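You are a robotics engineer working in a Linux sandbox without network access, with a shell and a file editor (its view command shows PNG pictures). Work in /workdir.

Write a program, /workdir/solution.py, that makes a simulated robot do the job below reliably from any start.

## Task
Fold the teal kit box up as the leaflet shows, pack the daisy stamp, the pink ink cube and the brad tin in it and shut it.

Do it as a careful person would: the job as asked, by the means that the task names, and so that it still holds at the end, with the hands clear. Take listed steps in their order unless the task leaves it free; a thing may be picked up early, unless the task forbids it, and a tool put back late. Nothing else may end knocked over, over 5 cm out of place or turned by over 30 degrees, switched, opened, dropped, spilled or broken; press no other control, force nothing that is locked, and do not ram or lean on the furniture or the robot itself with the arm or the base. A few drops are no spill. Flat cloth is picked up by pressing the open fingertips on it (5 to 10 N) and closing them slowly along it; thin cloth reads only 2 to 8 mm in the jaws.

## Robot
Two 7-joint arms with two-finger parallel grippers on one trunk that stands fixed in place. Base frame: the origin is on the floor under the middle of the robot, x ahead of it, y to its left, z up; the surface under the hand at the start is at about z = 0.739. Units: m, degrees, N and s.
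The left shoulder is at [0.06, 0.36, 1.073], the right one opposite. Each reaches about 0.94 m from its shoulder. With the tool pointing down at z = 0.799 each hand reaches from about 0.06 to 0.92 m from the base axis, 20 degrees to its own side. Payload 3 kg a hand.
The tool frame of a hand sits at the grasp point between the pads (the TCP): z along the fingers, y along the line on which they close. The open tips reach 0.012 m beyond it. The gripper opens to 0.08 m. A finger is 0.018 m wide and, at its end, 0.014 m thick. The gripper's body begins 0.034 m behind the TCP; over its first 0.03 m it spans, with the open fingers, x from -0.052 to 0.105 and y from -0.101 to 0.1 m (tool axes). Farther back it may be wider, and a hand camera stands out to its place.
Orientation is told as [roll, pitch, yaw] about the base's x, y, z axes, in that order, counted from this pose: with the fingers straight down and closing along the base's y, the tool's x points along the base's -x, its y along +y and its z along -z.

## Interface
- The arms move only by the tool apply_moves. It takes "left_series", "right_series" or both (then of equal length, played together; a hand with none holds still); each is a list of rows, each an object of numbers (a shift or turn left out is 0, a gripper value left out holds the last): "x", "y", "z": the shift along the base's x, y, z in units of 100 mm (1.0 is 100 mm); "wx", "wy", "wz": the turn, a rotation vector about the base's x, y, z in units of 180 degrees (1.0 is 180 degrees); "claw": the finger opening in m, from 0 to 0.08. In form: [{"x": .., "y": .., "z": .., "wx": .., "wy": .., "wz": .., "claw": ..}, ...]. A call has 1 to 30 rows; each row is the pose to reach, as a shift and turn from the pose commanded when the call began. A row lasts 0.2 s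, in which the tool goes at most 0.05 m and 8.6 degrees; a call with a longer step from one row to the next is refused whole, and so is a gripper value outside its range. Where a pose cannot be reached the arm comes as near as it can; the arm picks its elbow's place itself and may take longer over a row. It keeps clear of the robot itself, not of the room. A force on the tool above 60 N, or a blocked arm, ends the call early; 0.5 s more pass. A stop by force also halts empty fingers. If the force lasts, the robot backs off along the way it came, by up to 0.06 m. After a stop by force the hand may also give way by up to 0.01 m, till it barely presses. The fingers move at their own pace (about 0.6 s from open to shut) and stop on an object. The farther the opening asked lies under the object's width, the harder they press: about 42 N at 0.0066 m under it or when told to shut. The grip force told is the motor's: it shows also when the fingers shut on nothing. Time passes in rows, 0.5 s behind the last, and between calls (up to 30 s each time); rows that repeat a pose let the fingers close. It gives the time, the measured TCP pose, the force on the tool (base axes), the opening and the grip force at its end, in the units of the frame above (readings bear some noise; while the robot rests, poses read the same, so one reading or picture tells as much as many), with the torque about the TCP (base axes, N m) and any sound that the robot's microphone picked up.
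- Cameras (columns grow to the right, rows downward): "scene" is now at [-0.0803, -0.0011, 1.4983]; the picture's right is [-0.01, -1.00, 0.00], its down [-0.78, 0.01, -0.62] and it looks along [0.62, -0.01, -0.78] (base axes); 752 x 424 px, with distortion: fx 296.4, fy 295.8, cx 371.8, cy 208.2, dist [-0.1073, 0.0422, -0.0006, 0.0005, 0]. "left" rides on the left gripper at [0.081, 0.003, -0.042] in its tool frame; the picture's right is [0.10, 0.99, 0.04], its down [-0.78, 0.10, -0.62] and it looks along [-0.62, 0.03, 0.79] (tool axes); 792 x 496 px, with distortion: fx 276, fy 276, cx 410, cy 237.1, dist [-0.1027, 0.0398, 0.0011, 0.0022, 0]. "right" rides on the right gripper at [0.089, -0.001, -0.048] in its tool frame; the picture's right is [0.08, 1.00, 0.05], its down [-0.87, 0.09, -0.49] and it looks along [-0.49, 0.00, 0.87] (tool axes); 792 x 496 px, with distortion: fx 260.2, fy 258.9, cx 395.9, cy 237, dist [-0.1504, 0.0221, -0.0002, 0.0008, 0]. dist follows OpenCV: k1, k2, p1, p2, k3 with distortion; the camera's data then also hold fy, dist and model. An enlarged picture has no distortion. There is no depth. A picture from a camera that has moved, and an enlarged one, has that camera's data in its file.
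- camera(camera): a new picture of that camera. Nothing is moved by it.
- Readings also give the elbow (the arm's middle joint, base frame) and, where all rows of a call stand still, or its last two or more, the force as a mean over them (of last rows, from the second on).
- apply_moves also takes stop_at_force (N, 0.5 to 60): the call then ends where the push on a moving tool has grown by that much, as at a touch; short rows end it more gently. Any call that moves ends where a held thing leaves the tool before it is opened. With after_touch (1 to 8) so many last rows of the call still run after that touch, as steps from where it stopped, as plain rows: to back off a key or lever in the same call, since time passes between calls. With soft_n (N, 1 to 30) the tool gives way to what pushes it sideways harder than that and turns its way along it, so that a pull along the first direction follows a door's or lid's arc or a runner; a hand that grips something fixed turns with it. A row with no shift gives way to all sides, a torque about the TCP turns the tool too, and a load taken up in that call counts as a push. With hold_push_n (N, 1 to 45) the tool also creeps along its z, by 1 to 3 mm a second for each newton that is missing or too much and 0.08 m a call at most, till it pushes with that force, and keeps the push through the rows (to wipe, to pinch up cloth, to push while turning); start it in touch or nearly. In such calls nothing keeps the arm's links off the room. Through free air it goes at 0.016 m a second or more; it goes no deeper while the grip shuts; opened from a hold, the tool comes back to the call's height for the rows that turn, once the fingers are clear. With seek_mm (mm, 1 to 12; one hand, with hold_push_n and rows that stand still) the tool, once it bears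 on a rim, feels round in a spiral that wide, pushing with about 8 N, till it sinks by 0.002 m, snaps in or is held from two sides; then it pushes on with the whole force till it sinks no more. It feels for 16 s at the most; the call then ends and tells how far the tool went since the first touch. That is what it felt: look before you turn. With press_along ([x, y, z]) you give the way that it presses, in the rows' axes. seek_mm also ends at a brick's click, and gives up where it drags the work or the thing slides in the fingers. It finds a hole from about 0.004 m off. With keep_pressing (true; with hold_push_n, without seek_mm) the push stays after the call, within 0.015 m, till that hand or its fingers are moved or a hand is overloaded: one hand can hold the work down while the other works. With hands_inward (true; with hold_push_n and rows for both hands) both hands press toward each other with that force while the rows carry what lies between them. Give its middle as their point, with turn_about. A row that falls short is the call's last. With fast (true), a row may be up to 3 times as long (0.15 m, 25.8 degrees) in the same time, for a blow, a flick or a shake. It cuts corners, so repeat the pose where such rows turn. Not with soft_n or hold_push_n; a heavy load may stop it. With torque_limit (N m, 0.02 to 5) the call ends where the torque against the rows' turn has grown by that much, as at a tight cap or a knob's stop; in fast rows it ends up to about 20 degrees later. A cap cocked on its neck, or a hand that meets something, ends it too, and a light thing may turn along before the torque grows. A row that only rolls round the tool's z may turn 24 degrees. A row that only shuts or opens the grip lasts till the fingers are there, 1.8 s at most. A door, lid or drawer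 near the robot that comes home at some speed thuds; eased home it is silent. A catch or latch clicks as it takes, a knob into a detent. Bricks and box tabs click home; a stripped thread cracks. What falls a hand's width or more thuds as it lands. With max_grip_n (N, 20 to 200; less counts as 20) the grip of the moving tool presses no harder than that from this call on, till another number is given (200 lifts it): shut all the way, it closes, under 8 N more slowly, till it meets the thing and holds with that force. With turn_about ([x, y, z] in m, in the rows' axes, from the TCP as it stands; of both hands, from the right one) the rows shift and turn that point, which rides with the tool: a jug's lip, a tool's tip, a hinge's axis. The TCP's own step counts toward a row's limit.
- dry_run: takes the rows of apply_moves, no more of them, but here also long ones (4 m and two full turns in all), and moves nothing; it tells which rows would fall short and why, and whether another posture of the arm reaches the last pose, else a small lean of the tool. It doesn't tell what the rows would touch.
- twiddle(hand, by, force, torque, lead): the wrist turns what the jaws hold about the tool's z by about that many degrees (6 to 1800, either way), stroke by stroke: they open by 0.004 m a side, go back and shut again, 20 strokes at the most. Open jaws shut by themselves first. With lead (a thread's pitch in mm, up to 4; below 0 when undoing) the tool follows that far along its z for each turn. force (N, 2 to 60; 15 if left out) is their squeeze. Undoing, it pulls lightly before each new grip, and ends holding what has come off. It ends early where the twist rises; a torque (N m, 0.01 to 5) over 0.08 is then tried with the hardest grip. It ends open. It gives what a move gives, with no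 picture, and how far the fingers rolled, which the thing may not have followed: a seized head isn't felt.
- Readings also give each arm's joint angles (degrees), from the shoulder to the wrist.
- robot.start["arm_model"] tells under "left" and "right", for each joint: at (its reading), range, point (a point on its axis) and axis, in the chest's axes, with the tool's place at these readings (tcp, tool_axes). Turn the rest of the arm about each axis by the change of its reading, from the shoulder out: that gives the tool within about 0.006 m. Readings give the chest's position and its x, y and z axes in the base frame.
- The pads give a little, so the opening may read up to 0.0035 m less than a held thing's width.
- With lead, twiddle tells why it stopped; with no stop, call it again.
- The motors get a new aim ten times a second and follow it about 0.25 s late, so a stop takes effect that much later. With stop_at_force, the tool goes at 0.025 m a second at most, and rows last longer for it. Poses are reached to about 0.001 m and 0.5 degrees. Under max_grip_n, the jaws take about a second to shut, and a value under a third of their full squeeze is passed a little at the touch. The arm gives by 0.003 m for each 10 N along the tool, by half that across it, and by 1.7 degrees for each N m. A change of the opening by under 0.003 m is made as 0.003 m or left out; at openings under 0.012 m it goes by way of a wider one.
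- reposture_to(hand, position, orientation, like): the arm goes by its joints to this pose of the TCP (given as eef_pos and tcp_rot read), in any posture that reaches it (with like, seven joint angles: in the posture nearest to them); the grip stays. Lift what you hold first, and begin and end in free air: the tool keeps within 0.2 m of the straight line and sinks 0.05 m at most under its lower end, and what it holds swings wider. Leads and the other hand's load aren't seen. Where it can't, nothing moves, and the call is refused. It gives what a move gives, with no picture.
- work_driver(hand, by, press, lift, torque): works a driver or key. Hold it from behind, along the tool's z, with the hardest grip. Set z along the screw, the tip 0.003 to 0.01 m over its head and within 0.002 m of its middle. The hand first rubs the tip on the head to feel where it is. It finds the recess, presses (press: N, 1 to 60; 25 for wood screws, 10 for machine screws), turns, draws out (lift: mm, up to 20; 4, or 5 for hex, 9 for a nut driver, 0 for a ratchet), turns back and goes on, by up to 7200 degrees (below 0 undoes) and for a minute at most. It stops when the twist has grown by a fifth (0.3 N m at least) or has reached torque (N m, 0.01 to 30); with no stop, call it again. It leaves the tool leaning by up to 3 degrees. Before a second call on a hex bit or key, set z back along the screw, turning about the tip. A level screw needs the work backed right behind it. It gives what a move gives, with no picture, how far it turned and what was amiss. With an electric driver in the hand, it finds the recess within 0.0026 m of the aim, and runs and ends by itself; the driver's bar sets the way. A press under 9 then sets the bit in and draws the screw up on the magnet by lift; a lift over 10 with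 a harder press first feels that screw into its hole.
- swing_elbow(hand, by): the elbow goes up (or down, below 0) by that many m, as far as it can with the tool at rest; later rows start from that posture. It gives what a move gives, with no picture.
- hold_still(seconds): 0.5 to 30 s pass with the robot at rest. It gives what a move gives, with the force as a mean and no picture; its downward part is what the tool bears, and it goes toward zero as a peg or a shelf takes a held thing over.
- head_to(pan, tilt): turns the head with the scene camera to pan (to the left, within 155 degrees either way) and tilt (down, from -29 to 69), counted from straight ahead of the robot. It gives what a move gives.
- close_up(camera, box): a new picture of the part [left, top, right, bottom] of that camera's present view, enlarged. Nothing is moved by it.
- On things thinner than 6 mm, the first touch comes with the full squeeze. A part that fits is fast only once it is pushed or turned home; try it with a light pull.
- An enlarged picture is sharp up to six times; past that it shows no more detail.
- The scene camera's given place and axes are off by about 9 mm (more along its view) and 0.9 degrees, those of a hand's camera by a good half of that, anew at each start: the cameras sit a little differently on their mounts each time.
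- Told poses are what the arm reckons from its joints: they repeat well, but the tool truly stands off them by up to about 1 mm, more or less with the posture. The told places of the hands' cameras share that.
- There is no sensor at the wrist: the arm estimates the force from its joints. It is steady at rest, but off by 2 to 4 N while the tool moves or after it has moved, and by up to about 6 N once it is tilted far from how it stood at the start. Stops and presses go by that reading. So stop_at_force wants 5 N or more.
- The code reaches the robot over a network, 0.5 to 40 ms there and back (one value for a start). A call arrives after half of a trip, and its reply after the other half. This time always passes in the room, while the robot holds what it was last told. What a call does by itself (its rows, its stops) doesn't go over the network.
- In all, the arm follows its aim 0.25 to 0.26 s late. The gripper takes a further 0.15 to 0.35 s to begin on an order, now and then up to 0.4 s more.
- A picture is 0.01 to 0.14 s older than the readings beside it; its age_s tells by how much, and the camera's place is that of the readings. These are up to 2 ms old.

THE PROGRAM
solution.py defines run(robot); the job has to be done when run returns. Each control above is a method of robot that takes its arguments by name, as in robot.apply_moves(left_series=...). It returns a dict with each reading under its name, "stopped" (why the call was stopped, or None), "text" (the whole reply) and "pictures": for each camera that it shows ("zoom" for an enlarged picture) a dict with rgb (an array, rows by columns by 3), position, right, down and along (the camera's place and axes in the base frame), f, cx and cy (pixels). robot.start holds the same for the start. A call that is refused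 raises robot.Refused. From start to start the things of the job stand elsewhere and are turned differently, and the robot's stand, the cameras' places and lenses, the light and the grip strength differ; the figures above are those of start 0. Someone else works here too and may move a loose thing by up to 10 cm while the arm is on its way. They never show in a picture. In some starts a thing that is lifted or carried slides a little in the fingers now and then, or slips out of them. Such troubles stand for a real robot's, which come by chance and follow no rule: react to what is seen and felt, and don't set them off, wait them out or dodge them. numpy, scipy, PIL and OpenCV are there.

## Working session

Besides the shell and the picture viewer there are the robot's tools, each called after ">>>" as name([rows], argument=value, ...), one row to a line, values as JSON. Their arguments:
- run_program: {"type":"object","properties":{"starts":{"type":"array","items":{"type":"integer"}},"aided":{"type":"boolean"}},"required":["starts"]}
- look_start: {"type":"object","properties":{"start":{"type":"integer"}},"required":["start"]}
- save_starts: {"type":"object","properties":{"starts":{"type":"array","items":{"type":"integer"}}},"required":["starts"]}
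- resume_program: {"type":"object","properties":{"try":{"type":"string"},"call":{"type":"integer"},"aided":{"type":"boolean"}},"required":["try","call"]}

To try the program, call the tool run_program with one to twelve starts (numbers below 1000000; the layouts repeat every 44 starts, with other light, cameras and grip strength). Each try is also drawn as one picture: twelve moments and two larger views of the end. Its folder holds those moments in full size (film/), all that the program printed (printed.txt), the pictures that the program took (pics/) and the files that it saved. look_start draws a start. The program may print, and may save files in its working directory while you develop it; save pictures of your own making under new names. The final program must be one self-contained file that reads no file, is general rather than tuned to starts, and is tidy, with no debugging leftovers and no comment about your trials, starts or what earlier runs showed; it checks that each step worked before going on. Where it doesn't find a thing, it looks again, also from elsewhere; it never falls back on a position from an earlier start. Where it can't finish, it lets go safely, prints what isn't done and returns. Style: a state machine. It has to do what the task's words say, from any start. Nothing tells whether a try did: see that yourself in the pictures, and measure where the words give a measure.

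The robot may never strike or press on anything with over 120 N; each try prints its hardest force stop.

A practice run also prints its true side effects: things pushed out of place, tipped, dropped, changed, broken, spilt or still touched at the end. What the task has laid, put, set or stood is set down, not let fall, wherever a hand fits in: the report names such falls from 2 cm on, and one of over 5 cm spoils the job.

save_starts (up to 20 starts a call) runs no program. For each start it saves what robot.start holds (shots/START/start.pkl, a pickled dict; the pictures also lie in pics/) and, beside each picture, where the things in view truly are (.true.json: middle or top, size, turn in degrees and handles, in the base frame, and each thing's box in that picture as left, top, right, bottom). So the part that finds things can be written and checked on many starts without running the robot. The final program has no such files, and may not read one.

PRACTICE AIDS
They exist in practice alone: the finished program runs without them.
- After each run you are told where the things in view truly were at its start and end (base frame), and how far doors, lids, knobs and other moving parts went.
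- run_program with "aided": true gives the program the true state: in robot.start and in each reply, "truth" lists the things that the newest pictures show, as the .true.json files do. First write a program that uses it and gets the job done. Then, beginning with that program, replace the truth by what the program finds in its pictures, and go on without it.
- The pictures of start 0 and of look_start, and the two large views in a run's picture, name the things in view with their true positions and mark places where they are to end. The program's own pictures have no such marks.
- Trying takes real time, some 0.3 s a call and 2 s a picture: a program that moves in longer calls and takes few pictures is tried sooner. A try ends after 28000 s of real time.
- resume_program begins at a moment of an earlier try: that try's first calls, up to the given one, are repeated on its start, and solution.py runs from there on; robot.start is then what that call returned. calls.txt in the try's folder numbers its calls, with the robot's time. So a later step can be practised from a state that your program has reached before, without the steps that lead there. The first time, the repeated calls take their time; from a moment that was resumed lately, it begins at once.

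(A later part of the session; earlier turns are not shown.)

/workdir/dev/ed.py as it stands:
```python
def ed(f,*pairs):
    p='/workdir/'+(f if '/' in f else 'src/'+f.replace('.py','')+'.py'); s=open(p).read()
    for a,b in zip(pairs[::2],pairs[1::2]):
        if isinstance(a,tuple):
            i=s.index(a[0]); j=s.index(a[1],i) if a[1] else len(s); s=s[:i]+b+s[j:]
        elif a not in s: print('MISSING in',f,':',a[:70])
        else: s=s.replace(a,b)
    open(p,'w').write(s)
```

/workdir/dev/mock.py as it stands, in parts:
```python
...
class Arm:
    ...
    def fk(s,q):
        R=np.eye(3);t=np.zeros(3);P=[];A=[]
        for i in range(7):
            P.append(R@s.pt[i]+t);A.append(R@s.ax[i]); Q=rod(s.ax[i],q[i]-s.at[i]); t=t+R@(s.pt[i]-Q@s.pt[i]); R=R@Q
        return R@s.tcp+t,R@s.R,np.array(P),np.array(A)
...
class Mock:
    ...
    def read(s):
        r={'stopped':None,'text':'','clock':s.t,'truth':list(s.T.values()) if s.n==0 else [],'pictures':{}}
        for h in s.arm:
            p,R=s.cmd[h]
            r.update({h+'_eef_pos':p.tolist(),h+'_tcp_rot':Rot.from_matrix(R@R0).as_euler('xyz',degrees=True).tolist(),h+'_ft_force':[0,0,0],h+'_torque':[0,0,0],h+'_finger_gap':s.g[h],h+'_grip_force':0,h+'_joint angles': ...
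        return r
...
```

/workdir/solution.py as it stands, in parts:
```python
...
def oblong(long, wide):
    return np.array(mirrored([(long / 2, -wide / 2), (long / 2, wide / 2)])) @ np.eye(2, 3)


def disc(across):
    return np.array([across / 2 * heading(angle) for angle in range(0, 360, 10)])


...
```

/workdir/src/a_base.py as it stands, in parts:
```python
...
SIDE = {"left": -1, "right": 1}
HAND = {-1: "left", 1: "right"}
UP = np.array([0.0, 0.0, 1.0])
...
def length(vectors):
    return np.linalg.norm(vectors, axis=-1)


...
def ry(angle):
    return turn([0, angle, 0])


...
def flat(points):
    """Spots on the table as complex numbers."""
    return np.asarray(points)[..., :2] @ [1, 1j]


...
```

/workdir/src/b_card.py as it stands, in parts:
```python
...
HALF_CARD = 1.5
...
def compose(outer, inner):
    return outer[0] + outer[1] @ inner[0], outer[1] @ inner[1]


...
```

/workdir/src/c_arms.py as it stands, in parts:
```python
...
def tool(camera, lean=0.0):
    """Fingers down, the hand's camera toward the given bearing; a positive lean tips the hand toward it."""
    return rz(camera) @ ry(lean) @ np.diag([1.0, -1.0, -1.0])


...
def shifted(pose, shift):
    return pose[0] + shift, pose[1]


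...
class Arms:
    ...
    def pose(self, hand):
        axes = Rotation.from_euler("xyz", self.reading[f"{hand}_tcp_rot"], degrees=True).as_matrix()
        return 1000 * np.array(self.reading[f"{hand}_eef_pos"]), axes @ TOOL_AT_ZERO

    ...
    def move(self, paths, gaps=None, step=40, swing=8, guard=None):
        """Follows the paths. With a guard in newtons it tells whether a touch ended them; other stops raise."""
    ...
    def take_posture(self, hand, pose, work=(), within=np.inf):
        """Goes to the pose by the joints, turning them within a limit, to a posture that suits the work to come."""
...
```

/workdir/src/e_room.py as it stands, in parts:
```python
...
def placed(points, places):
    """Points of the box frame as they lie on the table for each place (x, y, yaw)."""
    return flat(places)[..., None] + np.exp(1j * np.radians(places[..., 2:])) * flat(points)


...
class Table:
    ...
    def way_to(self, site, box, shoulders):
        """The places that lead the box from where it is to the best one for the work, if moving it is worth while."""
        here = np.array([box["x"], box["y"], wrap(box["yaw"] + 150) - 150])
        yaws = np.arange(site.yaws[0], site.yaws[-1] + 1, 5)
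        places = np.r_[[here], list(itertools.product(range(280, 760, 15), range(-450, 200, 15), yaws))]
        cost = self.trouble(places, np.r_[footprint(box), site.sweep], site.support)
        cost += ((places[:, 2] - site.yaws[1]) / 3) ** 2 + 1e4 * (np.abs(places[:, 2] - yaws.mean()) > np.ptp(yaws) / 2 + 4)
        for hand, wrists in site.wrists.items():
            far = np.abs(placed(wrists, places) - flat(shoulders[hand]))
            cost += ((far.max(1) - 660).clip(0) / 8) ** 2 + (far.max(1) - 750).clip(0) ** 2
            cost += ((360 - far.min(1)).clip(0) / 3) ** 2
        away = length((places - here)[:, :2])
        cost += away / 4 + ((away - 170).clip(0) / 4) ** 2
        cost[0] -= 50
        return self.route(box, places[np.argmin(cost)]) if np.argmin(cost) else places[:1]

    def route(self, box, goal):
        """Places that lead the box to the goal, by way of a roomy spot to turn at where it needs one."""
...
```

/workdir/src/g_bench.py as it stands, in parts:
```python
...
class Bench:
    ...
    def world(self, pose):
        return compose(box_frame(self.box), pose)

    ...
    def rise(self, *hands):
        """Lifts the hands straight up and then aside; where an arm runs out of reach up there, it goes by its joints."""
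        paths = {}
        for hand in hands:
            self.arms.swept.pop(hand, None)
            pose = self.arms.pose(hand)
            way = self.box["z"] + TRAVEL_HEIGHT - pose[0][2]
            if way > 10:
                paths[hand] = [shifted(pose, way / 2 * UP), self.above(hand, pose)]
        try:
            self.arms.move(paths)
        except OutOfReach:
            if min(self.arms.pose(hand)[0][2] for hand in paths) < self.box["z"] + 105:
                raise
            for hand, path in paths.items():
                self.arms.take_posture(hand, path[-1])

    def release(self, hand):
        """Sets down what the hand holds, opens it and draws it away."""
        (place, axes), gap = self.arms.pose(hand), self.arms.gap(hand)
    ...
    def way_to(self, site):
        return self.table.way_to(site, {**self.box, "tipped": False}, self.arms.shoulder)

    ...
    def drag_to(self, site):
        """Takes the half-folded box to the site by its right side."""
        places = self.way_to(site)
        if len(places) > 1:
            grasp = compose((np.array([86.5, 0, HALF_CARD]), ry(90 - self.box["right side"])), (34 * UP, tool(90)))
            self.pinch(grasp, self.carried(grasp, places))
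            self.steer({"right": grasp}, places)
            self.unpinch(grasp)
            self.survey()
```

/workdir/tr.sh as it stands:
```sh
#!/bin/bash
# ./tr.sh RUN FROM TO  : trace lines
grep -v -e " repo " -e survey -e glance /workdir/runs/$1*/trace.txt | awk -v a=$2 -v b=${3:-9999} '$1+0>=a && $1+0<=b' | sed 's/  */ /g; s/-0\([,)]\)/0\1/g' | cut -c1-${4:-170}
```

```bash
cd /workdir; export OMP_NUM_THREADS=1; for r in runs/05[2-5]*; do echo -n "$(basename $r | cut -c1-3,10-): "; awk '/slide_/{f=1;next} f&&/survey:/{ if(match($0,/box\([^)]*\)/)) printf "%s ", substr($0,RSTART+3,RLENGTH-3); f=0}' $r/trace.txt; echo -n " | "; done | fold -w 220; echo; sed -n 1,30p dev/mock.py | cut -c1-220; cat dev/t20.py
```

```text
0520: (7,2,7) (2,0,2)  | 05212: (-1,-1,0)  | 05219: (3,-2,-4)  | 05245: (0,14,-7) (1,3,-2)  | 05248: (6,3,0)  | 0525: (-6,0,-8) (-3,3,-4) (0,1,-1)  | 05250: (-5,1,2)  | 05261:  | 05264: (-10,5,-9) (3,12,-4)  | 05275: (2,
2,-1)  | 0530: (8,5,6) (1,1,1)  | 05312: (-1,0,1)  | 05313: (-3,4,-4) (1,2,-2)  | 05315: (-13,3,-10) (1,8,-7) (1,1,-1)  | 05316: (-17,-5,-11) (-11,2,-9) (-2,8,-6) (0,1,-2)  | 05318: (5,9,-5) (2,2,-1)  | 0532: (-13,3,-10)
 (-1,6,-6) (-1,1,-2)  | 05323: (-14,-1,-8) (-1,7,-4) (1,1,-2) (0,0,-1)  | 0533: (1,0,-1)  | 05348: (3,4,0)  | 0538: (-4,5,-4) (2,7,-4)  | 0539: (-16,0,-10) (-12,8,-10) (7,7,-1) (2,3,0)  | 054163670: (-6,2,-3) (0,2,-2)  |
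 054226586: (5,-3,0)  | 054355955: (0,2,-3) (1,1,-1)  | 054359508: (-13,4,-9) (2,6,-6) (0,1,-2)  | 054368729: (-8,-3,-5) (-6,2,-4) (1,2,-1)  | 05442266: (-10,3,-7) (4,1,-3)  | 054517375: (-12,-4,-6) (0,5,-3) (0,0,-1)  | 
054536483: (-16,9,-15) (2,19,-11)  | 054671775: (-17,1,-13) (-5,9,-8) (-2,2,-2)  | 054676758: (2,-1,0)  | 05475225: (2,-1,0)  | 054764657: (1,3,4)  | 0551089: (-22,-5,-14) (-15,6,-11) (0,5,-6) (-1,2,-2)  | 055116619: (6,
-4,-2) (1,-1,0)  | 055210357: (6,4,-2) (1,0,0)  | 05532024: (-5,5,-4) (2,3,-2)  | 055377630: (-15,4,-14) (0,0,-3) (1,0,-2) (1,-1,-1) (0,-1,-1) (0,-1,-1) (0,-2,-1) (0,-2,-1) (0,-2,-1) (0,-2,-1) (0,-2,-1) (0,-2,-1) (0,-2,-
1) (0,-2,-1)  | 055460932: (3,5,-1)  | 05553532: (-9,2,-7) (2,2,-4)  | 055538459: (3,2,-1)  | 055678447: (-6,12,-8) (-2,3,-2) (-1,2,-1)  | 055699753: (2,-2,2) (7,1,2)  | 055827737: (-7,-1,-4) (-5,3,-4) (2,1,0)  | 0558459
98: (-3,7,-4) (-1,2,-1)  | 
"""offline stand-in: follows rows by IK, reports clearances and joint margins"""
import sys,pickle,json,glob,os,runpy,numpy as np
from scipy.spatial.transform import Rotation as Rot
R0=np.diag([-1.,1,-1])
def rod(a,t):
    K=np.array([[0,-a[2],a[1]],[a[2],0,-a[0]],[-a[1],a[0],0]]); return np.eye(3)+np.sin(t)*K+(1-np.cos(t))*K@K
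class Arm:
    def __init__(s,m,chest):
        s.at=np.radians(m['at']); s.rng=np.radians(m['range']); s.pt=np.array(m['point'])+chest; s.ax=np.array(m['axis']); s.ax/=np.linalg.norm(s.ax,axis=1)[:,None]
        s.tcp=np.array(m['tcp'])+chest; s.R=Rot.from_matrix(np.array(m['tool_axes']).T).as_matrix()
    def fk(s,q):
        R=np.eye(3);t=np.zeros(3);P=[];A=[]
        for i in range(7):
            P.append(R@s.pt[i]+t);A.append(R@s.ax[i]); Q=rod(s.ax[i],q[i]-s.at[i]); t=t+R@(s.pt[i]-Q@s.pt[i]); R=R@Q
        return R@s.tcp+t,R@s.R,np.array(P),np.array(A)
    def ik(s,q,p,R,n=12):
        q=q.copy(); mid=s.rng.mean(1); half=(s.rng[:,1]-s.rng[:,0])/2
        for i in range(n):
            p1,R1,P,A=s.fk(q); e=np.r_[p-p1,.3*Rot.from_matrix(R@R1.T).as_rotvec()]
            J=np.r_[np.cross(A,p1-P).T,.3*A.T]; Ji=J.T@np.linalg.inv(J@J.T+1e-4*np.eye(6))
            u=(q-mid)/half; g=-.3*u**7; g[2]-=.02*q[2]
            d=Ji@e+((np.eye(7)-Ji@J)@g if i<n-4 else 0); q=np.clip(q+d*min(1,.4/np.abs(d).max()),s.rng[:,0],s.rng[:,1])
        return q,np.linalg.norm(e)*1000
def boxes(g):
    g=g*500
    return {'body':((0,0,-64),(19,101,30)),'cam':((92,0,-54),(15,14,17)),'blk':((-41,0,-56),(11,21,19)),'brk':((55,0,-78),(27,5,14)),
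      'f1':((0,g+7,3),(8.75,7,9)),'f2':((0,-g-7,3),(8.75,7,9)),'g1':((0,g+13,-24),(10.5,13,10)),'g2':((0,-g-13,-24),(10.5,13,10))}
def bpts(c,h):
    ax=[np.linspace(-v,v,int(v/5)+2) for v in h]; G=np.stack(np.meshgrid(*ax),-1).reshape(-1,3)
    return G[(np.abs(np.abs(G)-h)<1e-6).sum(1)>=2]+c
import sys; sys.path.insert(0,'/workdir/dev'); A=sys.argv[1:]; sys.argv=sys.argv[:1]
import mock as M, numpy as np, glob, re
m=M.Mock(0)
for d in sorted(sum((glob.glob(f'/workdir/runs/{a}*') for a in A),[])):
    tr={l.split()[0]:l for l in open(d+'/trace.txt') if l[0].isdigit() and '|' in l}; best={}; out=[]
    for l in open(d+'/joints.txt'):
        n=l.split()[0]; q=[np.radians(eval(x)) for x in re.findall(r'\[.*?\]',l)[:2]]
        p=[m.arm[h].fk(x)[0] for h,x in zip(('left','right'),q)]
        if np.linalg.norm(p[0]-p[1])>.34: continue
        c=M.clear(*[M.shape(m.arm[h],x,.04) for h,x in zip(('left','right'),q)],True)
        if 'other arm' in tr[n]: out.append(f'!{n}:{c[0]:.0f}{c[1]}')
        elif c[0]<45: k=tr[n].split()[1][:6]; best[k]=min(best.get(k,(99,)),(round(c[0]),c[1],n))
    print(d.split('/')[-1][2:].replace('_start',':'),*[f'{k}{v[0]}{v[1]}' for k,v in best.items()],*out[:4])
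```

```bash
cd /workdir; export OMP_NUM_THREADS=1; cat > dev/t21.py <<'E'
import sys; sys.path.insert(0,'/workdir/dev'); A=sys.argv[1:]; sys.argv=sys.argv[:1]
import mock as M, numpy as np, glob, re
m=M.Mock(0); ev=[]; ok=[]
for d in sorted(sum((glob.glob(f'/workdir/runs/{a}*') for a in A),[])):
    tr={l.split()[0]:l for l in open(d+'/trace.txt') if l[0].isdigit() and '|' in l}; bad=any("robot's body" in t for t in tr.values()); mins={}
    for l in open(d+'/joints.txt'):
        n=l.split()[0]; q=[np.radians(eval(x)) for x in re.findall(r'\[.*?\]',l)[:2]][1]
        if q[3]<np.radians(135): continue
        arm=m.arm['right']; p,R,P,Ax=arm.fk(q); p=p*1000; P=P*1000; sh=P[1]; a5=Ax[5]*arm.side
        fore=(P[5]-P[3])@Ax[4]*Ax[4]; fore/=np.linalg.norm(fore)
        H=np.array([P[5],p-207*R[:,2],P[5]+80*a5,P[5]+70*a5-150*fore,P[5]-250*fore])
        f=np.round(np.linalg.norm((H-sh)[:,:2],axis=1)).astype(int); z=np.round((H-sh)[:,2]).astype(int)
        rec=(d[-10:],n,tr[n].split()[1],f.tolist(),z.tolist(),np.degrees(q).astype(int).tolist(), int(np.degrees(np.arctan2(*(P[5]-sh)[1::-1]))))
        if "robot's body" in tr[n]:
            if not ev or ev[-1][0]!=rec[0] or np.abs(np.subtract(ev[-1][3],f)).max()>5: ev.append(rec)
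            break
        else:
            k=tr[n].split()[1][:6]; g=min(f[0]-52,f[2]-45,f[3]-45)
            if k not in mins or g<mins[k][0]: mins[k]=(g,rec)
    ok+=mins.values()
for e in ev: print(*e)
print()
for g,r in sorted(ok)[:16]: print(g,*r)
E
python3 dev/t21.py 053 054 055
```

```text
053_start9 166 crease:1199 [351, 382, 428, 394, 311] [-114, -121, -102, 45, 133] [37, 24, -1, 145, 76, 7, -116] 36
tart359508 206 turn_e:1251 [213, 288, 176, 132, 175] [-28, -22, -16, 116, 196] [-119, 23, 106, 173, -41, 20, -154] -8
tart368729 208 turn_e:1251 [212, 284, 171, 131, 171] [-31, -15, -26, 112, 200] [-100, 19, 108, 173, -45, 11, -112] 11
tart377630 519 survey:1027 [280, 318, 207, 179, 237] [-41, -34, -52, 80, 177] [-86, 26, 80, 161, -80, 23, -31] -3
start53532 251 survey:1027 [279, 319, 206, 181, 245] [-45, -35, -53, 74, 165] [-88, 31, 79, 161, -79, 25, -55] -5

96 tart210357 35 look_r:1060 [283, 360, 249, 141, 157] [126, 126, 126, 210, 266] [-130, 37, 132, 156, -32, 56, -61] -4
99 53_start15 40 survey:1000 [285, 360, 247, 144, 168] [116, 116, 116, 201, 258] [-136, 38, 128, 157, -36, 55, -67] -13
99 _start1089 330 survey:1027 [282, 359, 248, 144, 157] [109, 109, 109, 200, 261] [-134, 35, 131, 158, -33, 52, -65] -8
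100 tart210357 44 survey:1027 [282, 359, 248, 145, 159] [105, 105, 105, 198, 260] [-130, 35, 130, 158, -34, 51, -60] -3
100 tart355955 39 survey:1015 [286, 360, 245, 145, 175] [120, 120, 120, 200, 254] [-136, 40, 127, 156, -38, 57, -67] -15
101 53_start13 400 survey:1000 [288, 363, 251, 146, 167] [121, 121, 121, 205, 261] [-134, 38, 129, 156, -35, 55, -65] -10
102 tart827737 275 survey:1027 [286, 359, 244, 147, 177] [106, 106, 106, 192, 250] [-127, 39, 125, 157, -39, 54, -59] -7
103 53_start13 23 look_r:1033 [283, 359, 247, 148, 164] [96, 96, 96, 192, 256] [39, -34, -51, 158, -35, 50, -26] -15
103 _start1089 337 raise_:1353 [287, 359, 244, 148, 183] [109, 109, 109, 192, 247] [-145, 41, 124, 157, -40, 56, -77] -27
103 tart116619 21 look_r:1060 [282, 360, 249, 148, 155] [97, 97, 97, 195, 260] [-121, 33, 131, 158, -32, 49, -6] 6
103 tart163670 22 look_r:1048 [281, 359, 250, 148, 151] [99, 99, 99, 197, 262] [-130, 32, 133, 159, -30, 49, -16] -1
103 tart699753 23 look_r:1060 [279, 359, 250, 148, 147] [96, 96, 96, 196, 264] [-131, 31, 135, 159, -29, 47, -15] 0
104 053_start2 25 look_r:1033 [280, 358, 248, 149, 156] [89, 89, 89, 190, 258] [-132, 31, 131, 159, -32, 47, -18] -4
104 53_start16 23 look_r:1033 [284, 360, 247, 149, 166] [96, 96, 96, 191, 255] [-130, 35, 127, 158, -35, 50, -17] -7
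104 53_start23 23 look_r:1033 [284, 360, 248, 149, 163] [95, 95, 95, 191, 256] [41, -34, -51, 158, -35, 50, -25] -14
104 tart355955 22 look_r:1048 [282, 360, 249, 149, 159] [95, 95, 95, 193, 258] [-131, 33, 130, 158, -33, 49, -17] -4
```

```bash
cd /workdir; export OMP_NUM_THREADS=1; sed -i 's/g=min(f\[0\]-52,f\[2\]-45,f\[3\]-45)/g=int(np.hypot(f[2],z[2]))/' dev/t21.py; python3 dev/t21.py 054 055 | tail -17; cat src/d_vision.py
```

```text
196 tart827737 207 turn_e:1267 [206, 290, 193, 166, 192] [-58, -55, -39, 101, 179] [-71, 17, 85, 173, -24, 9, -126] 19
197 start53532 210 turn_e:1267 [227, 304, 196, 160, 200] [-44, -51, -26, 108, 183] [-100, 23, 91, 170, -36, 26, -153] -4
197 tart517375 205 turn_e:1251 [217, 299, 196, 158, 179] [-39, -37, -26, 113, 196] [-115, 17, 101, 172, -29, 16, -173] -10
204 _start1089 227 turn_e:1268 [234, 311, 203, 168, 210] [-48, -52, -28, 104, 177] [-92, 24, 86, 169, -37, 25, -146] 0
205 tart764657 165 turn_e:1251 [229, 307, 200, 174, 198] [-55, -40, -49, 96, 188] [-53, 11, 79, 169, -34, 2, -115] 27
208 tart355955 186 turn_e:1251 [235, 311, 202, 177, 199] [-55, -39, -52, 94, 190] [-45, 8, 74, 169, -35, 1, -99] 30
211 tart359508 71 slide_:1071 [234, 313, 205, 181, 203] [-59, -51, -53, 93, 186] [-79, 10, 70, 169, -33, 6, -38] -7
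212 tart377630 518 lift_f:1283 [280, 318, 206, 179, 236] [-41, -34, -52, 81, 178] [-86, 26, 80, 161, -80, 23, -31] -3
212 tart517375 245 lift_f:1267 [252, 322, 208, 173, 202] [-41, -28, -42, 102, 198] [-92, 11, 85, 166, -45, 8, -88] -5
213 _start1089 91 slide_:1083 [277, 320, 205, 194, 296] [-60, -51, -59, -28, -9] [-104, 81, 78, 161, -97, 72, -7] -11
213 start75225 168 turn_e:1251 [279, 323, 207, 196, 291] [-58, -45, -52, 17, 58] [-89, 64, 78, 161, -86, 53, -118] 0
214 start53532 250 lift_f:1283 [281, 320, 207, 184, 249] [-49, -38, -56, 71, 162] [-87, 31, 77, 161, -81, 25, -54] -5
215 tart377630 485 turn_e:1273 [220, 302, 201, 195, 214] [-81, -82, -77, 72, 168] [-46, 9, 28, 170, -25, 3, -94] -17
216 tart163670 183 turn_e:1251 [242, 321, 214, 177, 201] [-44, -34, -34, 106, 192] [-78, 16, 87, 168, -33, 11, -137] 11
218 tart355955 49 slide_:1071 [285, 327, 212, 193, 272] [-49, -40, -51, 53, 124] [-76, 46, 80, 160, -83, 40, 18] 9
218 tart377630 90 slide_:1083 [265, 331, 214, 183, 228] [-52, -46, -46, 92, 179] [-102, 20, 75, 163, -52, 18, -46] -24
# ---------------------------------------------------------------------------------------------- seeing the card

Matches = namedtuple("Matches", "view panels points pixels normals sought")
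PLACE = ("x", "y", "yaw")
SHRINK = 2


def sample(image, pixels):
    pixels = np.clip(pixels, -1e4, 1e4).astype(np.float32)
    return cv2.remap(image, pixels[..., 0], pixels[..., 1], cv2.INTER_LINEAR, borderMode=cv2.BORDER_REPLICATE)


def tealness(rgb):
    return (rgb[..., 1] - rgb[..., 0]) / (rgb[..., 1] + rgb[..., 0] + 4)


def is_teal(rgb):
    return (tealness(rgb) > 0.165) & (rgb[..., 2] > rgb[..., 0]) & (rgb[..., 1] > 12)


def blobs(mask):
    """The connected parts of a mask, largest first."""
    count, labels, stats, _ = cv2.connectedComponentsWithStats(mask.astype(np.uint8))
    return [labels == i for i in sorted(range(1, count), key=lambda i: -stats[i, cv2.CC_STAT_AREA])[:30]]


class View:
    """A picture freed of distortion. mount is the error of its camera's told pose: a shift and a turn."""

    def __init__(self, camera, picture, mount):
        self.camera = camera
        self.focus = np.array([picture["f"], picture.get("fy", picture["f"])])
        self.centre = np.array([picture["cx"], picture["cy"]])
        self.told = 1000 * np.array(picture["position"]), np.array([picture[k] for k in ("right", "down", "along")]).T
        self.rgb = np.asarray(picture["rgb"], np.float32)
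        self.size = np.array(self.rgb.shape[1::-1])
        if picture.get("dist") is not None:
            lens = np.array([[self.focus[0], 0, self.centre[0]], [0, self.focus[1], self.centre[1]], [0, 0, 1]])
            self.rgb = cv2.undistort(self.rgb, lens, np.asarray(picture["dist"], float))
        self.rgb = cv2.GaussianBlur(self.rgb, (0, 0), 0.6)
        self.card = self.card_mask()
        self.areas = np.bincount(self.card.ravel())
        self.remount(mount)

    def remount(self, mount):
        self.eye, self.axes = compose(self.told, (mount[:3], turn(mount[3:])))

    def card_mask(self):
        """The larger teal patches, numbered and with their holes filled."""
        teal = is_teal(self.rgb[::SHRINK, ::SHRINK]).astype(np.uint8)
        parts = blobs(cv2.morphologyEx(cv2.medianBlur(teal, 3), cv2.MORPH_CLOSE, np.ones((4, 4), np.uint8)))
        mask = np.zeros_like(teal)
        for number, part in enumerate(parts, 1):
            if part.sum() > 0.15 * parts[0].sum():
                rims, _ = cv2.findContours(part.astype(np.uint8), cv2.RETR_EXTERNAL, cv2.CHAIN_APPROX_SIMPLE)
                cv2.drawContours(mask, rims, -1, number, -1, offset=(-1, -1))
        return mask

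    def project(self, points):
        local = (np.asarray(points, float) - self.eye) @ self.axes
        return self.centre + self.focus * local[..., :2] / np.maximum(local[..., 2:], 5)

    def rays(self, pixels):
        return unit(np.c_[(pixels - self.centre) / self.focus, np.ones(len(pixels))] @ self.axes.T)

    def on_plane(self, pixels, height):
        rays = self.rays(pixels)
        return self.eye + rays * ((height - self.eye[2]) / np.minimum(rays[:, 2], -1e-3))[:, None]

    def shows(self, pixels, border=0):
        return ((pixels >= border) & (pixels < self.size - border)).all(-1)

    def overlap(self, corners):
        drawn = np.zeros_like(self.card)
        for panel in corners:
            cv2.fillConvexPoly(drawn, np.round(self.project(panel) * (8 / SHRINK)).astype(np.int32), 1, shift=3)
        covered = np.bincount(self.card[drawn > 0], minlength=len(self.areas))
        return covered[1:].sum() / max(covered[0] + self.areas[1:] @ (covered[1:] > 0), 1)


def overlap(views, box):
    """How well the box's silhouette covers the teal patches that it touches in the views, from 0 to 1."""
    corners = panel_corners(box)
    return np.mean([view.overlap(corners) for view in views])


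def apart(a, b):
    return length([a["x"] - b["x"], a["y"] - b["y"], wrap(a["yaw"] - b["yaw"])])


def best_of(views, box, changes):
    """The box with that change which fits best; one that is hardly better than none is not made."""
    return {**box, **max([{}, *changes], key=lambda change: overlap(views, {**box, **change}) - 3e-4 * bool(change))}


def fit_silhouette(views, box, free=PLACE, steps=(16, 8, 4, 2)):
    for step in steps:
        for _ in range(10):
            before = box
            for key in free:
                size = step * (0.4 if key == "yaw" else 1)
                box = best_of(views, box, [{key: box[key] + size}, {key: box[key] - size}])
            if box == before:
                break
    return box


def search_box(view, box):
    """Finds the box anywhere in a view, however it is turned."""
    if not view.card.any():
        return box
    middle = np.concatenate(panel_corners({**box, "x": 0, "y": 0, "yaw": 0})).mean(0)
    seen = view.on_plane(np.argwhere(view.card)[:, ::-1] * SHRINK, middle[2]).mean(0)
    guesses = [{**box, **dict(zip("xy", seen - rz(yaw) @ middle)), "yaw": yaw} for yaw in range(-180, 180, 30)]
    guesses = sorted((fit_silhouette([view], guess, steps=(16, 8)) for guess in guesses),
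                     key=lambda guess: -overlap([view], guess))
    return max((fit_silhouette([view], guess, steps=(4, 2)) for guess in guesses[:5]),
               key=lambda guess: overlap([view], guess))


def expected_edges(view, frames):
    """Points of the card where the view should go from teal to something else, with the outward way there."""
    names, local, world, along, rear, cut = [], [], [], [], [], []
    for name, (origin, axes) in frames.items():
        panel = PANELS[name]
        face = HALF_CARD * np.sign((view.eye - origin) @ axes[:, 2]) * UP
        for i, (a, b) in enumerate(zip(panel.outline, np.roll(panel.outline, -1, 0))):
            points = np.linspace(a, b, int(length(b - a) / 4) + 1)[1:-1] + face
            names += [name] * len(points)
            cut += [i in panel.cut] * len(points)
            local.append(points)
            world.append(points @ axes.T + origin)
            along.append(np.tile(axes @ unit(b - a), (len(points), 1)))
            rear.append(np.tile(np.r_[axes @ face * -2, axes @ edge_normals(panel.outline)[i]], (len(points), 1)))
    local, world, along, rear = map(np.concatenate, (local, world, along, rear))
    pixels = view.project(world)
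    normals = unit((view.project(world + along) - pixels) @ [[0, 1], [-1, 0]])
    normals *= np.sign(dot(normals, view.project(world + rear[:, 3:]) - pixels))[:, None]
    core = dot(normals, view.project(world + rear[:, :3]) - pixels)
    at, inside, outside = (first_hit(frames, view.eye, view.rays(pixels + normals * np.reshape(way, (-1, 1))))
                           for way in (0, -3, np.maximum(core, 0) + 3))
    keep = (at > length(world - view.eye) - 2) & np.isfinite(inside) & view.shows(pixels, 12)
    keep &= np.isinf(outside) | (np.array(cut) & (core > 1.5))
    keep &= (world - view.eye) @ view.axes[:, 2] > 30
    return np.array(names)[keep], local[keep], pixels[keep], normals[keep]


def match_edges(view, box, span):
    """Looks up to span pixels to both sides of each expected edge for the place where the teal ends."""
    names, points, pixels, normals = expected_edges(view, panel_frames(box))
    if not len(points):
        return Matches(view, names, points, pixels, normals, names)
    ways = np.arange(-span - 3, span + 3.1, 0.5)
    across = pixels[:, None] + normals[:, None] * ways[:, None]
    beside = normals[:, None] @ [[0, 1], [-1, 0]]
    colours = np.mean([sample(view.rgb, across + k * beside) for k in (-1, 0, 1)], 0)
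    teal, excess = tealness(colours), colours[..., 1] - colours[..., 0]
    before, after = teal[:, 1:-11], np.minimum(teal[:, 8:-4], teal[:, 10:-2])
    drop = (teal[:, 4:-8] - teal[:, 8:-4]) * ((before > 0.17) & (after < 0.45 * before))
    pick = np.argmax(drop * np.exp(-0.5 * (ways[6:-6] / span) ** 2), 1)
    rows, window = np.arange(len(pick))[:, None], pick[:, None] + np.arange(3, 11)
    slope = np.maximum(excess[rows, window] - excess[rows, window + 1], 0) ** 2 + 1e-9
    way = dot(slope, ways[window] + 0.25) / slope.sum(1)
    found = drop.max(1) > 0.06
    return Matches(view, names[found], points[found], (pixels + normals * way[:, None])[found], normals[found], names)


def edge_misses(matches, frames):
    world = np.empty_like(matches.points)
    for name, (origin, axes) in frames.items():
        mine = matches.panels == name
        world[mine] = matches.points[mine] @ axes.T + origin
    return dot(matches.view.project(world) - matches.pixels, matches.normals)


def fit_edges(views, box, free=PLACE, mounts=None, spans=(9, 5, 3), slack=1.0):
    """Refines the free values of the box on its edges; given mounts, it refines these too, in place."""
    cameras = list(mounts or ())
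    prior = np.r_[[box[key] for key in free], np.zeros(6 * len(cameras))]
    leeway = slack * np.array([1.5 if key == "yaw" else 4 for key in free] + [4, 4, 4, 0.4, 0.4, 0.4] * len(cameras))
    values = np.concatenate([prior[:len(free)], *(mounts[camera] for camera in cameras)])

    def adopt(trial):
        for camera, mount in zip(cameras, trial[len(free):].reshape(-1, 6)):
            mounts[camera] = mount.copy()
        for view in views:
            if view.camera in cameras:
                view.remount(mounts[view.camera])
        return {**box, **dict(zip(free, trial.tolist()))}

    def misses(trial, matches, scale):
        frames = panel_frames(adopt(trial))
        miss = np.concatenate([edge_misses(m, frames) for m in matches])
        return np.r_[np.sign(miss) * scale * np.sqrt(np.log1p((miss / scale) ** 2)), (trial - prior) / leeway]

    for span in spans:
        matches = [match_edges(view, adopt(values), span) for view in views]
        values = least_squares(misses, values, x_scale=leeway, max_nfev=8, args=(matches, span / 4)).x
    return adopt(values)


def edge_support(views, box):
    """The share of the expected edges that the views show close to where they should be."""
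    frames = panel_frames(box)
    matches = [match_edges(view, box, 4) for view in views]
    near = sum((np.abs(edge_misses(m, frames)) < 2.5).sum() for m in matches)
    return near / max(sum(len(m.sought) for m in matches), 30)


def ear_match(views, box, name):
    """How plainly the brown top edge of an ear shows as a line between the teal to both sides of it."""
    origin, axes = panel_frames(box)[name]
    outline = PANELS[name].outline
    line = np.linspace(outline[1:3], outline[2:4], 16).reshape(-1, 3)
    lines = (line + np.array([-5, 0, 5])[:, None, None] * UP) @ axes.T + origin
    teal = np.array([tealness(sample(view.rgb, view.project(lines))) for view in views]).clip(0, 0.22)
    return (teal[:, ::2].min(1) - teal[:, 1]).clip(0).mean()


def measure_box(views, box, creases):
    """Fits the box's place and the angles of the creases, which may be far from what was expected."""
    stances = (False, True) if "back" in creases else (box["tipped"],)
    box = best_of(views, box, [fit_silhouette(views, {**box, "tipped": tipped}) for tipped in stances])
    box = best_of(views, box, [dict.fromkeys(creases, angle) for angle in range(0, 91, 15)])
    for name in creases:
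        box = best_of(views, box, [{name: angle} for angle in range(0, 111, 10)])
    box = fit_silhouette(views, box, PLACE + creases, (4, 2))
    box = fit_edges(views, box, PLACE + creases)
    for name in BACK_EARS:
        if name in creases and box[name] > 55:
            box[name] = max(range(50, 111), key=lambda angle: ear_match(views, {**box, name: angle}, name))
    return box
```

```bash
cd /workdir; ./tr.sh 055_start678447 438 512 190 | grep -v "find" | cut -c1-190; grep -h -E "^[0-9]+ +(daisy|pink|brad)" runs/05[2-5]*/log.txt | awk '{print $NF}' | tr '\n' ' ' | fold -w 200 | head; cat runs/055_start678447/printed.txt
```

```text
438 crease:1230 R(48.2,314.9,87.4)F(0,1,-1)g0 | 
440 crease:1231 L(-36.9,205.4,94.2)F(0,0,1)g20 | 
441 crease:1231 L(-36.6,205.5,19.3)F(1,-1,1)g20 | 
442 crease:1231 P L(-36.7,205.7,15.9)F(-7,-13,28)g20 | 
443 crease:1233 hold L(-36.6,205.7,15.9)F(-7,-13,27)g20 R(48.0,314.7,87.3)F(0,1,1)g0 | 
445 catch_:1190 R(47.8,314.0,16.8)F(-1,3,-1)g0 | 
446 catch_:1191 R(49.4,305.5,14.6)F(-1,18,0)g0 | FL=2 box(-2,-1,0) t41 
447 crease:1236 R(49.9,290.9,42.2)F(1,11,6)g0 | FL=53 
448 crease:1237 R(48.5,316.7,29.0)F(1,0,0)g0 | FL=25 
449 crease:1238 R(47.9,318.9,14.0)F(-1,1,1)g0 | 
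450 crease:1239 R(47.6,266.0,40.4)F(1,4,4)g0 | FL=96 
451 crease:1240 hold L(-35.9,205.7,16.0)F(-3,-11,27)g20 R(47.6,265.6,40.0)F(1,4,4)g0 | 
452 crease:1241 R(47.6,315.0,84.5)F(-2,1,-1)g0 | FL=56 
464 set_up:1374 R(-0.5,51.8,193.5)F(-1,3,-1)g40 | 
465 set_up:1374 hold | 
467 set_up:1374 R(-0.7,-15.8,114.0)F(-1,2,1)g40 | 
468 set_up:1374 R(-0.7,-15.7,114.1)F(-1,2,2)g9 | 
469 tilt_t:1348 R(-0.0,-68.3,30.4)F(-1,2,1)g9 | BW=38 box(-1,0,0) 
470 set_up:1377 R(-3.4,218.3,30.0)F(1,1,1)g9 | box(39,272,-38) 
471 set_up:1377 R(-101.4,93.7,30.4)F(0,2,0)g9 | box(-33,101,-85) 
472 set_up:1378 R(-0.3,-68.5,30.5)F(-2,0,0)g40 | box(-1,0,0) 
473 set_up:1378 R(0.3,-68.4,90.6)F(-1,-1,-1)g40 | 
485 look_f:1432 L(-200.8,-141.4,191.3)F(1,1,-1)g80 | 
488 pick:1484 L(-207.7,-119.7,97.2)F(2,-2,0)g80 | 
489 check_:1476 hold L(-206.8,-119.2,96.2)F(0,-2,-3)g80 | 
491 pick:1488 L(-204.8,-118.8,48.3)F(2,-1,0)g54 | 
492 pick:1489 L(-204.8,-118.9,26.4)F(-2,0,2)g54 | 
493 pick:1491 L(-204.8,-119.0,26.3)F(-2,1,3)g37 | 
494 daisy stamp (559,-81,801) 175.0 t0 rel (1,0,-11)
494 set_do:1498 L(-52.3,-0.3,80.5)F(2,-1,0)g37 | 
495 daisy stamp (560,-81,744) 175.0 t0 rel (1,1,-10)
495 set_do:1500 L(-53.2,0.2,23.4)F(-1,0,5)g37 | 
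496 set_do:1505 L(-53.2,0.2,23.4)F(0,1,0)g51 | 
497 set_do:1506 L(-52.7,-0.1,93.2)F(1,-1,-1)g51 | 
498 pack:1517 L(-52.7,0.0,93.1)F(1,-1,-1)g80 | 
499 check_:1476 hold L(-52.7,0.0,93.1)F(1,-1,-1)g80 | 
512 look_f:1432 L(-200.3,-142.0,192.0)F(-2,1,-1)g80 | 
(45,-109,-68) (1,-109,-69) (-52,-110,-68) (46,-69,-76) (3,-69,-76) (-50,-69,-77) (47,-109,-68) (1,-68,-76) (52,-107,-67) (53,-106,-68) (2,-107,-67) (-52,-107,-69) (-50,-68,-77) (-2,-108,-69) (53,-68,-
75) (-0,-69,-75) (-52,-69,-75) (-51,-110,-67) (-51,-76,-58) (54,-106,-68) (3,-108,-68) (-51,-109,-69) (51,-108,-68) (-1,-109,-68) (-52,-108,-69) (51,-68,-75) (-1,-67,-75) (-51,-68,-76) (0,-109,-67) (5
2,-107,-67) (0,-108,-68) (-55,-107,-68) (49,-68,-76) (-4,-70,-76) (-53,-70,-77) (49,-106,-68) (-6,9,-70) (55,-108,-69) (1,-108,-69) (-50,-108,-69) (53,-67,-76) (1,-68,-76) (-51,-67,-76) (51,-67,-76) (
3,-108,-68) (51,-108,-67) (-52,-108,-68) (53,-108,-68) (1,-109,-68) (36,49,-65) (28,36,-71) (52,-73,-58) (-51,-73,-58) (52,-107,-68) (-0,-107,-68) (-51,-107,-68) (51,-107,-69) (-54,-109,-69) (52,-106,
-68) (-0,-108,-68) (-51,-107,-70) The box is folded, packed and shut.
```

```bash
cd /workdir; ./tr.sh 055_start538459 446 503 190 | grep -v "survey" | cut -c1-230; grep -E "^[0-9]+ +(daisy|pink|brad)" runs/055_start538459/log.txt; grep -c "left the tool" runs/05[2-5]*/trace.txt | grep -v ":0" | tr '\n' ' '
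```

```text
446 check_:1476 hold L(-207.6,-213.4,96.1)F(2,1,0)g80 | 
448 pick:1488 L(-208.3,-213.0,48.6)F(1,1,2)g67 | 
449 pick:1489 L(-207.8,-212.7,26.6)F(1,0,2)g67 | 
450 pick:1491 L(-207.7,-212.6,26.6)F(1,0,3)g49 | 
451 set_do:1498 L(-168.2,-158.6,80.7)F(1,0,1)g8 | stopped in row 5 (left hand): the held thing left the tool; the commanded pose is now the measured o 
452 set_do:1498 L(-52.1,0.3,80.0)F(1,1,2)g0 | 
453 L(-51.6,0.4,130.5)F(2,1,0)g0 | 
454 L(-51.3,-54.7,214.5)F(1,2,0)g0 | 
465 look_f:1432 L(-175.5,-201.9,191.9)F(2,2,1)g80 | 
468 pick:1484 L(-204.4,-208.3,96.6)F(1,0,1)g80 | 
469 check_:1476 hold L(-204.1,-207.9,96.8)F(1,1,0)g80 | 
471 pick:1488 L(-203.1,-207.7,48.2)F(1,1,1)g66 | 
472 pick:1489 L(-203.5,-207.9,26.1)F(1,2,0)g66 | 
473 pick:1491 L(-203.4,-207.9,26.0)F(1,2,0)g49 | 
474 set_do:1498 L(-84.1,-43.9,80.4)F(1,1,0)g0 | stopped in row 10 (left hand): the held thing left the tool; the commanded pose is now the measured 
475 set_do:1498 L(-52.8,-0.3,80.4)F(2,1,1)g0 | 
476 L(-51.4,0.6,130.8)F(1,1,1)g0 | 
477 L(-50.4,-54.1,214.8)F(0,1,2)g0 | 
488 look_f:1432 L(-174.4,-203.1,191.8)F(2,1,1)g80 | 
491 pick:1484 L(-112.2,-86.6,90.2)F(4,0,1)g80 | 
492 check_:1476 hold L(-112.1,-86.6,90.1)F(4,0,1)g80 | 
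494 pick:1488 L(-110.5,-79.5,42.7)F(1,1,1)g66 | 
495 pick:1489 L(-110.7,-80.0,20.8)F(2,1,2)g66 | 
496 pick:1491 L(-110.6,-80.8,20.4)F(2,0,1)g49 | 
497 daisy stamp (529,-61,801) -91.0 t0 rel (1,0,-11)
497 set_do:1498 L(-51.8,-0.4,80.3)F(1,1,0)g49 | 
498 daisy stamp (530,-61,744) -90.0 t0 rel (1,0,-11)
498 set_do:1500 L(-52.5,0.0,23.3)F(2,-3,7)g49 | 
499 set_do:1505 L(-51.2,0.0,20.3)F(1,0,1)g63 | 
500 set_do:1506 L(-52.4,-0.2,93.3)F(2,1,-1)g63 | 
501 pack:1517 L(-51.9,-0.3,93.4)F(2,1,0)g80 | 
502 check_:1476 hold L(-51.9,-0.3,93.4)F(2,1,0)g80 | 
451   daisy stamp (680,147,747) -97.0 t0 rel (36,49,-65)
474   daisy stamp (588,19,741) -93.0 t0 rel (28,36,-71)
runs/052_start0/trace.txt:1 runs/052_start19/trace.txt:2 runs/052_start45/trace.txt:1 runs/052_start48/trace.txt:2 runs/052_start5/trace.txt:1 runs/052_start50/trace.txt:1 runs/052_start64/trace.txt:1 runs/052_start75/trace.txt:1 runs/053_start0/trace.txt:4 runs/053_start12/trace.txt:3 runs/053_start18/trace.txt:2 runs/053_start2/trace.txt:1 runs/053_start3/trace.txt:2 runs/053_start48/trace.txt:2 runs/053_start8/trace.txt:1 runs/054_start226586/trace.txt:1 runs/054_start355955/trace.txt:1 runs/054_start42266/trace.txt:1 runs/054_start517375/trace.txt:1 runs/054_start536483/trace.txt:1 runs/054_start671775/trace.txt:2 runs/054_start676758/trace.txt:2 runs/054_start75225/trace.txt:2 runs/054_start764657/trace.txt:1 runs/055_start1089/trace.txt:2 runs/055_start116619/trace.txt:1 runs/055_start210357/trace.txt:1 runs/055_start32024/trace.txt:1 runs/055_start460932/trace.txt:1 runs/055_start538459/trace.txt:3 runs/055_start678447/trace.txt:2 runs/055_start845998/trace.txt:2 
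```

```bash
cd /workdir; export OMP_NUM_THREADS=1; cat > /tmp/e.py <<'E'
from ed import ed
ed('g_bench',
'''        """Lifts the hands straight up and then aside; where an arm runs out of reach up there, it goes by its joints."""''',
'''        """Lifts the hands straight up and then aside; an arm that runs out of reach goes on by its joints."""''',
'''            if min(self.arms.pose(hand)[0][2] for hand in paths) < self.box["z"] + 105:
                raise
            for hand, path in paths.items():
                self.arms.take_posture(hand, path[-1])
''','''            for hand, path in paths.items():
                with contextlib.suppress(OutOfReach):
                    self.arms.move({hand: path})
                self.arms.take_posture(hand, path[-1], within=80)
''',
'''        """Takes the half-folded box to the site by its right side."""
        places = self.way_to(site)
        if len(places) > 1:
            grasp = compose((np.array([86.5, 0, HALF_CARD]), ry(90 - self.box["right side"])), (34 * UP, tool(90)))
''','''        """Takes the half-folded box to the site by its right side, unless that comes too near the shoulder."""
        places = self.way_to(site)
        if len(places) > 1:
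            s = 1 if np.abs(placed([(86.5, 0)], places) - flat(self.arms.shoulder["right"])).min() > 410 else -1
            side = np.array([s * 86.5, 0, HALF_CARD]), ry(s * (90 - self.box[f"{HAND[s]} side"]))
            grasp = compose(side, (34 * UP, tool(90)))
''')
ed('e_room',
'''        return self.route(box, places[np.argmin(cost)]) if np.argmin(cost) else places[:1]
''','''        best = places[np.argmin(cost)]
        return self.route(box, best) if length((best - here) * [1, 1, 3]) > 12 else places[:1]
''')
E
cd dev && PYTHONPATH=. python3 /tmp/e.py; cd ..; cat mk40.sh ms.sh; time ./mk40.sh =lift; ./ms.sh | cut -c1-200 | head -70
```

```text
#!/bin/bash
export OMP_NUM_THREADS=1; cd /workdir
python3 dev/mock2.py "$@" $(seq 0 19) > /tmp/a.txt & python3 dev/mock2.py "$@" $(seq 20 39) > /tmp/b.txt; wait; cat /tmp/a.txt /tmp/b.txt > /tmp/m.txt
#!/bin/bash
# compact print of /tmp/m.txt
sed 's/raise the //; s/turn the //; s/fold the //; s/ the / /; s/left /L/; s/right /R/; s/ in:/:/; s/ [a-z]*:/&/' /tmp/m.txt | awk '/^[0-9]/{printf "\n%s",$1; next}{n=split($NF,a,">"); t=(n>1?a[2]:a[1]); $NF=t; printf " |%s",$0}'; echo

real	4m11.315s
user	7m43.871s
sys	0m28.315s
```

```bash
cd /workdir; awk 'length>120{print FILENAME":"FNR": "$0}' src/*.py; cat b.sh; ./b.sh; python3 -m pyflakes solution.py 2>&1 | head; python3 - <<'E'
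import ast,re
s=open('/workdir/solution.py').read(); t=ast.parse(s); names=set()
for n in ast.walk(t):
    if isinstance(n,(ast.FunctionDef,ast.ClassDef)): names.add(n.name)
    if isinstance(n,ast.Name) and isinstance(n.ctx,ast.Store): names.add(n.id)
    if isinstance(n,ast.Attribute) and isinstance(n.ctx,ast.Store): names.add(n.attr)
    if isinstance(n,ast.arg): names.add(n.arg)
print([n for n in names if len(re.findall(r'\b'+n+r'\b',s))<2])
E
```

```text
src/e_room.py:108:         cost += ((places[:, 2] - site.yaws[1]) / 3) ** 2 + 1e4 * (np.abs(places[:, 2] - yaws.mean()) > np.ptp(yaws) / 2 + 4)
src/f_goods.py:19:     "pink ink cube": Good(-1, [oblong(side, side) for side in range(32, 41, 2)], 90, (1, -2, 1), (10, 19), (30, 34), 0.3),
src/g_bench.py:95:             self.arms.take_posture(hand, (np.array([480, -450 * SIDE[hand], self.box["z"] + 280]), tool(-130 * SIDE[hand])))
src/g_bench.py:209:                 self.arms.move({hand: self.world(shifted(pose, height * UP)) for hand, pose in grips.items()}, step=step)
src/h_job.py:40:     wall, far = np.interp(slope, [30, 45, 90, 125], [30, 40, 70, 90]), np.interp(slope, [90, 128, 152, 180], [122, 85, 70, 73])
#!/bin/bash
# ./b.sh            final build;   ./b.sh dev "OPT=dict(...)" [RUN STATE-NAME]   build with dev hook
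cd /workdir; cat src/*.py > solution.py
if [ "$1" = dev ]; then
python3 - >> solution.py <<F
import glob,pickle,base64,sys
print('OPT=dict($2)')
blob=None
if "$3":
    d=glob.glob('runs/$3*')[0]; L=[l.split('|') for l in open(d+'/states.txt') if "$4" in l.split('|')[1]]
    n,name,blob=L[0]; print('resume',d,'call',n,name,file=sys.stderr); blob=blob.strip()
print('BLOB=',repr(blob))
F
cat dev/hook.py >> solution.py; fi
python3 -c "
import ast,builtins,sys
src=open('solution.py').read(); t=ast.parse(src)
d={n.id for n in ast.walk(t) if isinstance(n,ast.Name) and not isinstance(n.ctx,ast.Load)}|{n.name for n in ast.walk(t) if isinstance(n,(ast.FunctionDef,ast.ClassDef,ast.ExceptHandler))}|{n.arg for n in ast.walk(t) if isinstance(n,ast.arg)}|{(a.asname or a.name) for n in ast.walk(t) if isinstance(n,(ast.Import,ast.ImportFrom)) for a in n.names}|set(dir(builtins))
u={n.id for n in ast.walk(t) if isinstance(n,ast.Name)}-d
if u: print('UNDEFINED',u)
"
python3.13: No module named pyflakes
['run']
```

```bash
cd /workdir; cat > /tmp/e.py <<'E'
from ed import ed
ed('e_room',
'''        cost += ((places[:, 2] - site.yaws[1]) / 3) ** 2 + 1e4 * (np.abs(places[:, 2] - yaws.mean()) > np.ptp(yaws) / 2 + 4)
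''','''        cost += ((places[:, 2] - site.yaws[1]) / 3) ** 2
        cost += 1e4 * (np.abs(places[:, 2] - yaws.mean()) > np.ptp(yaws) / 2 + 4)
''')
ed('f_goods',
'''[oblong(side, side) for side in range(32, 41, 2)]''','''[oblong(k, k) for k in range(32, 41, 2)]''',
'''[disc(across) for across in range(40, 51, 2)]''','''[disc(k) for k in range(40, 51, 2)]''')
ed('g_bench',
'''            self.arms.take_posture(hand, (np.array([480, -450 * SIDE[hand], self.box["z"] + 280]), tool(-130 * SIDE[hand])))
''','''            place = np.array([480, -450 * SIDE[hand], self.box["z"] + 280])
            self.arms.take_posture(hand, (place, tool(-130 * SIDE[hand])))
''',
'''                self.arms.move({hand: self.world(shifted(pose, height * UP)) for hand, pose in grips.items()}, step=step)
''','''                self.arms.move({hand: self.world(shifted(grips[hand], height * UP)) for hand in SIDE}, step=step)
''')
ed('h_job',
'''    wall, far = np.interp(slope, [30, 45, 90, 125], [30, 40, 70, 90]), np.interp(slope, [90, 128, 152, 180], [122, 85, 70, 73])
''','''    wall = np.interp(slope, [30, 45, 90, 125], [30, 40, 70, 90])
    far = np.interp(slope, [90, 128, 152, 180], [122, 85, 70, 73])
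''')
E
cd dev && PYTHONPATH=. python3 /tmp/e.py; cd ..; ./b.sh dev "cheat=0"; python3 -c "
import random; random.seed(56)
print([l+44*random.randrange(100,22000) for l in (22,28,23,21,9,19,33,37,1,10,20,31)])"
```

```text
[811470, 20972, 687347, 946021, 758833, 438567, 786929, 610801, 337349, 140634, 544608, 895739]
```

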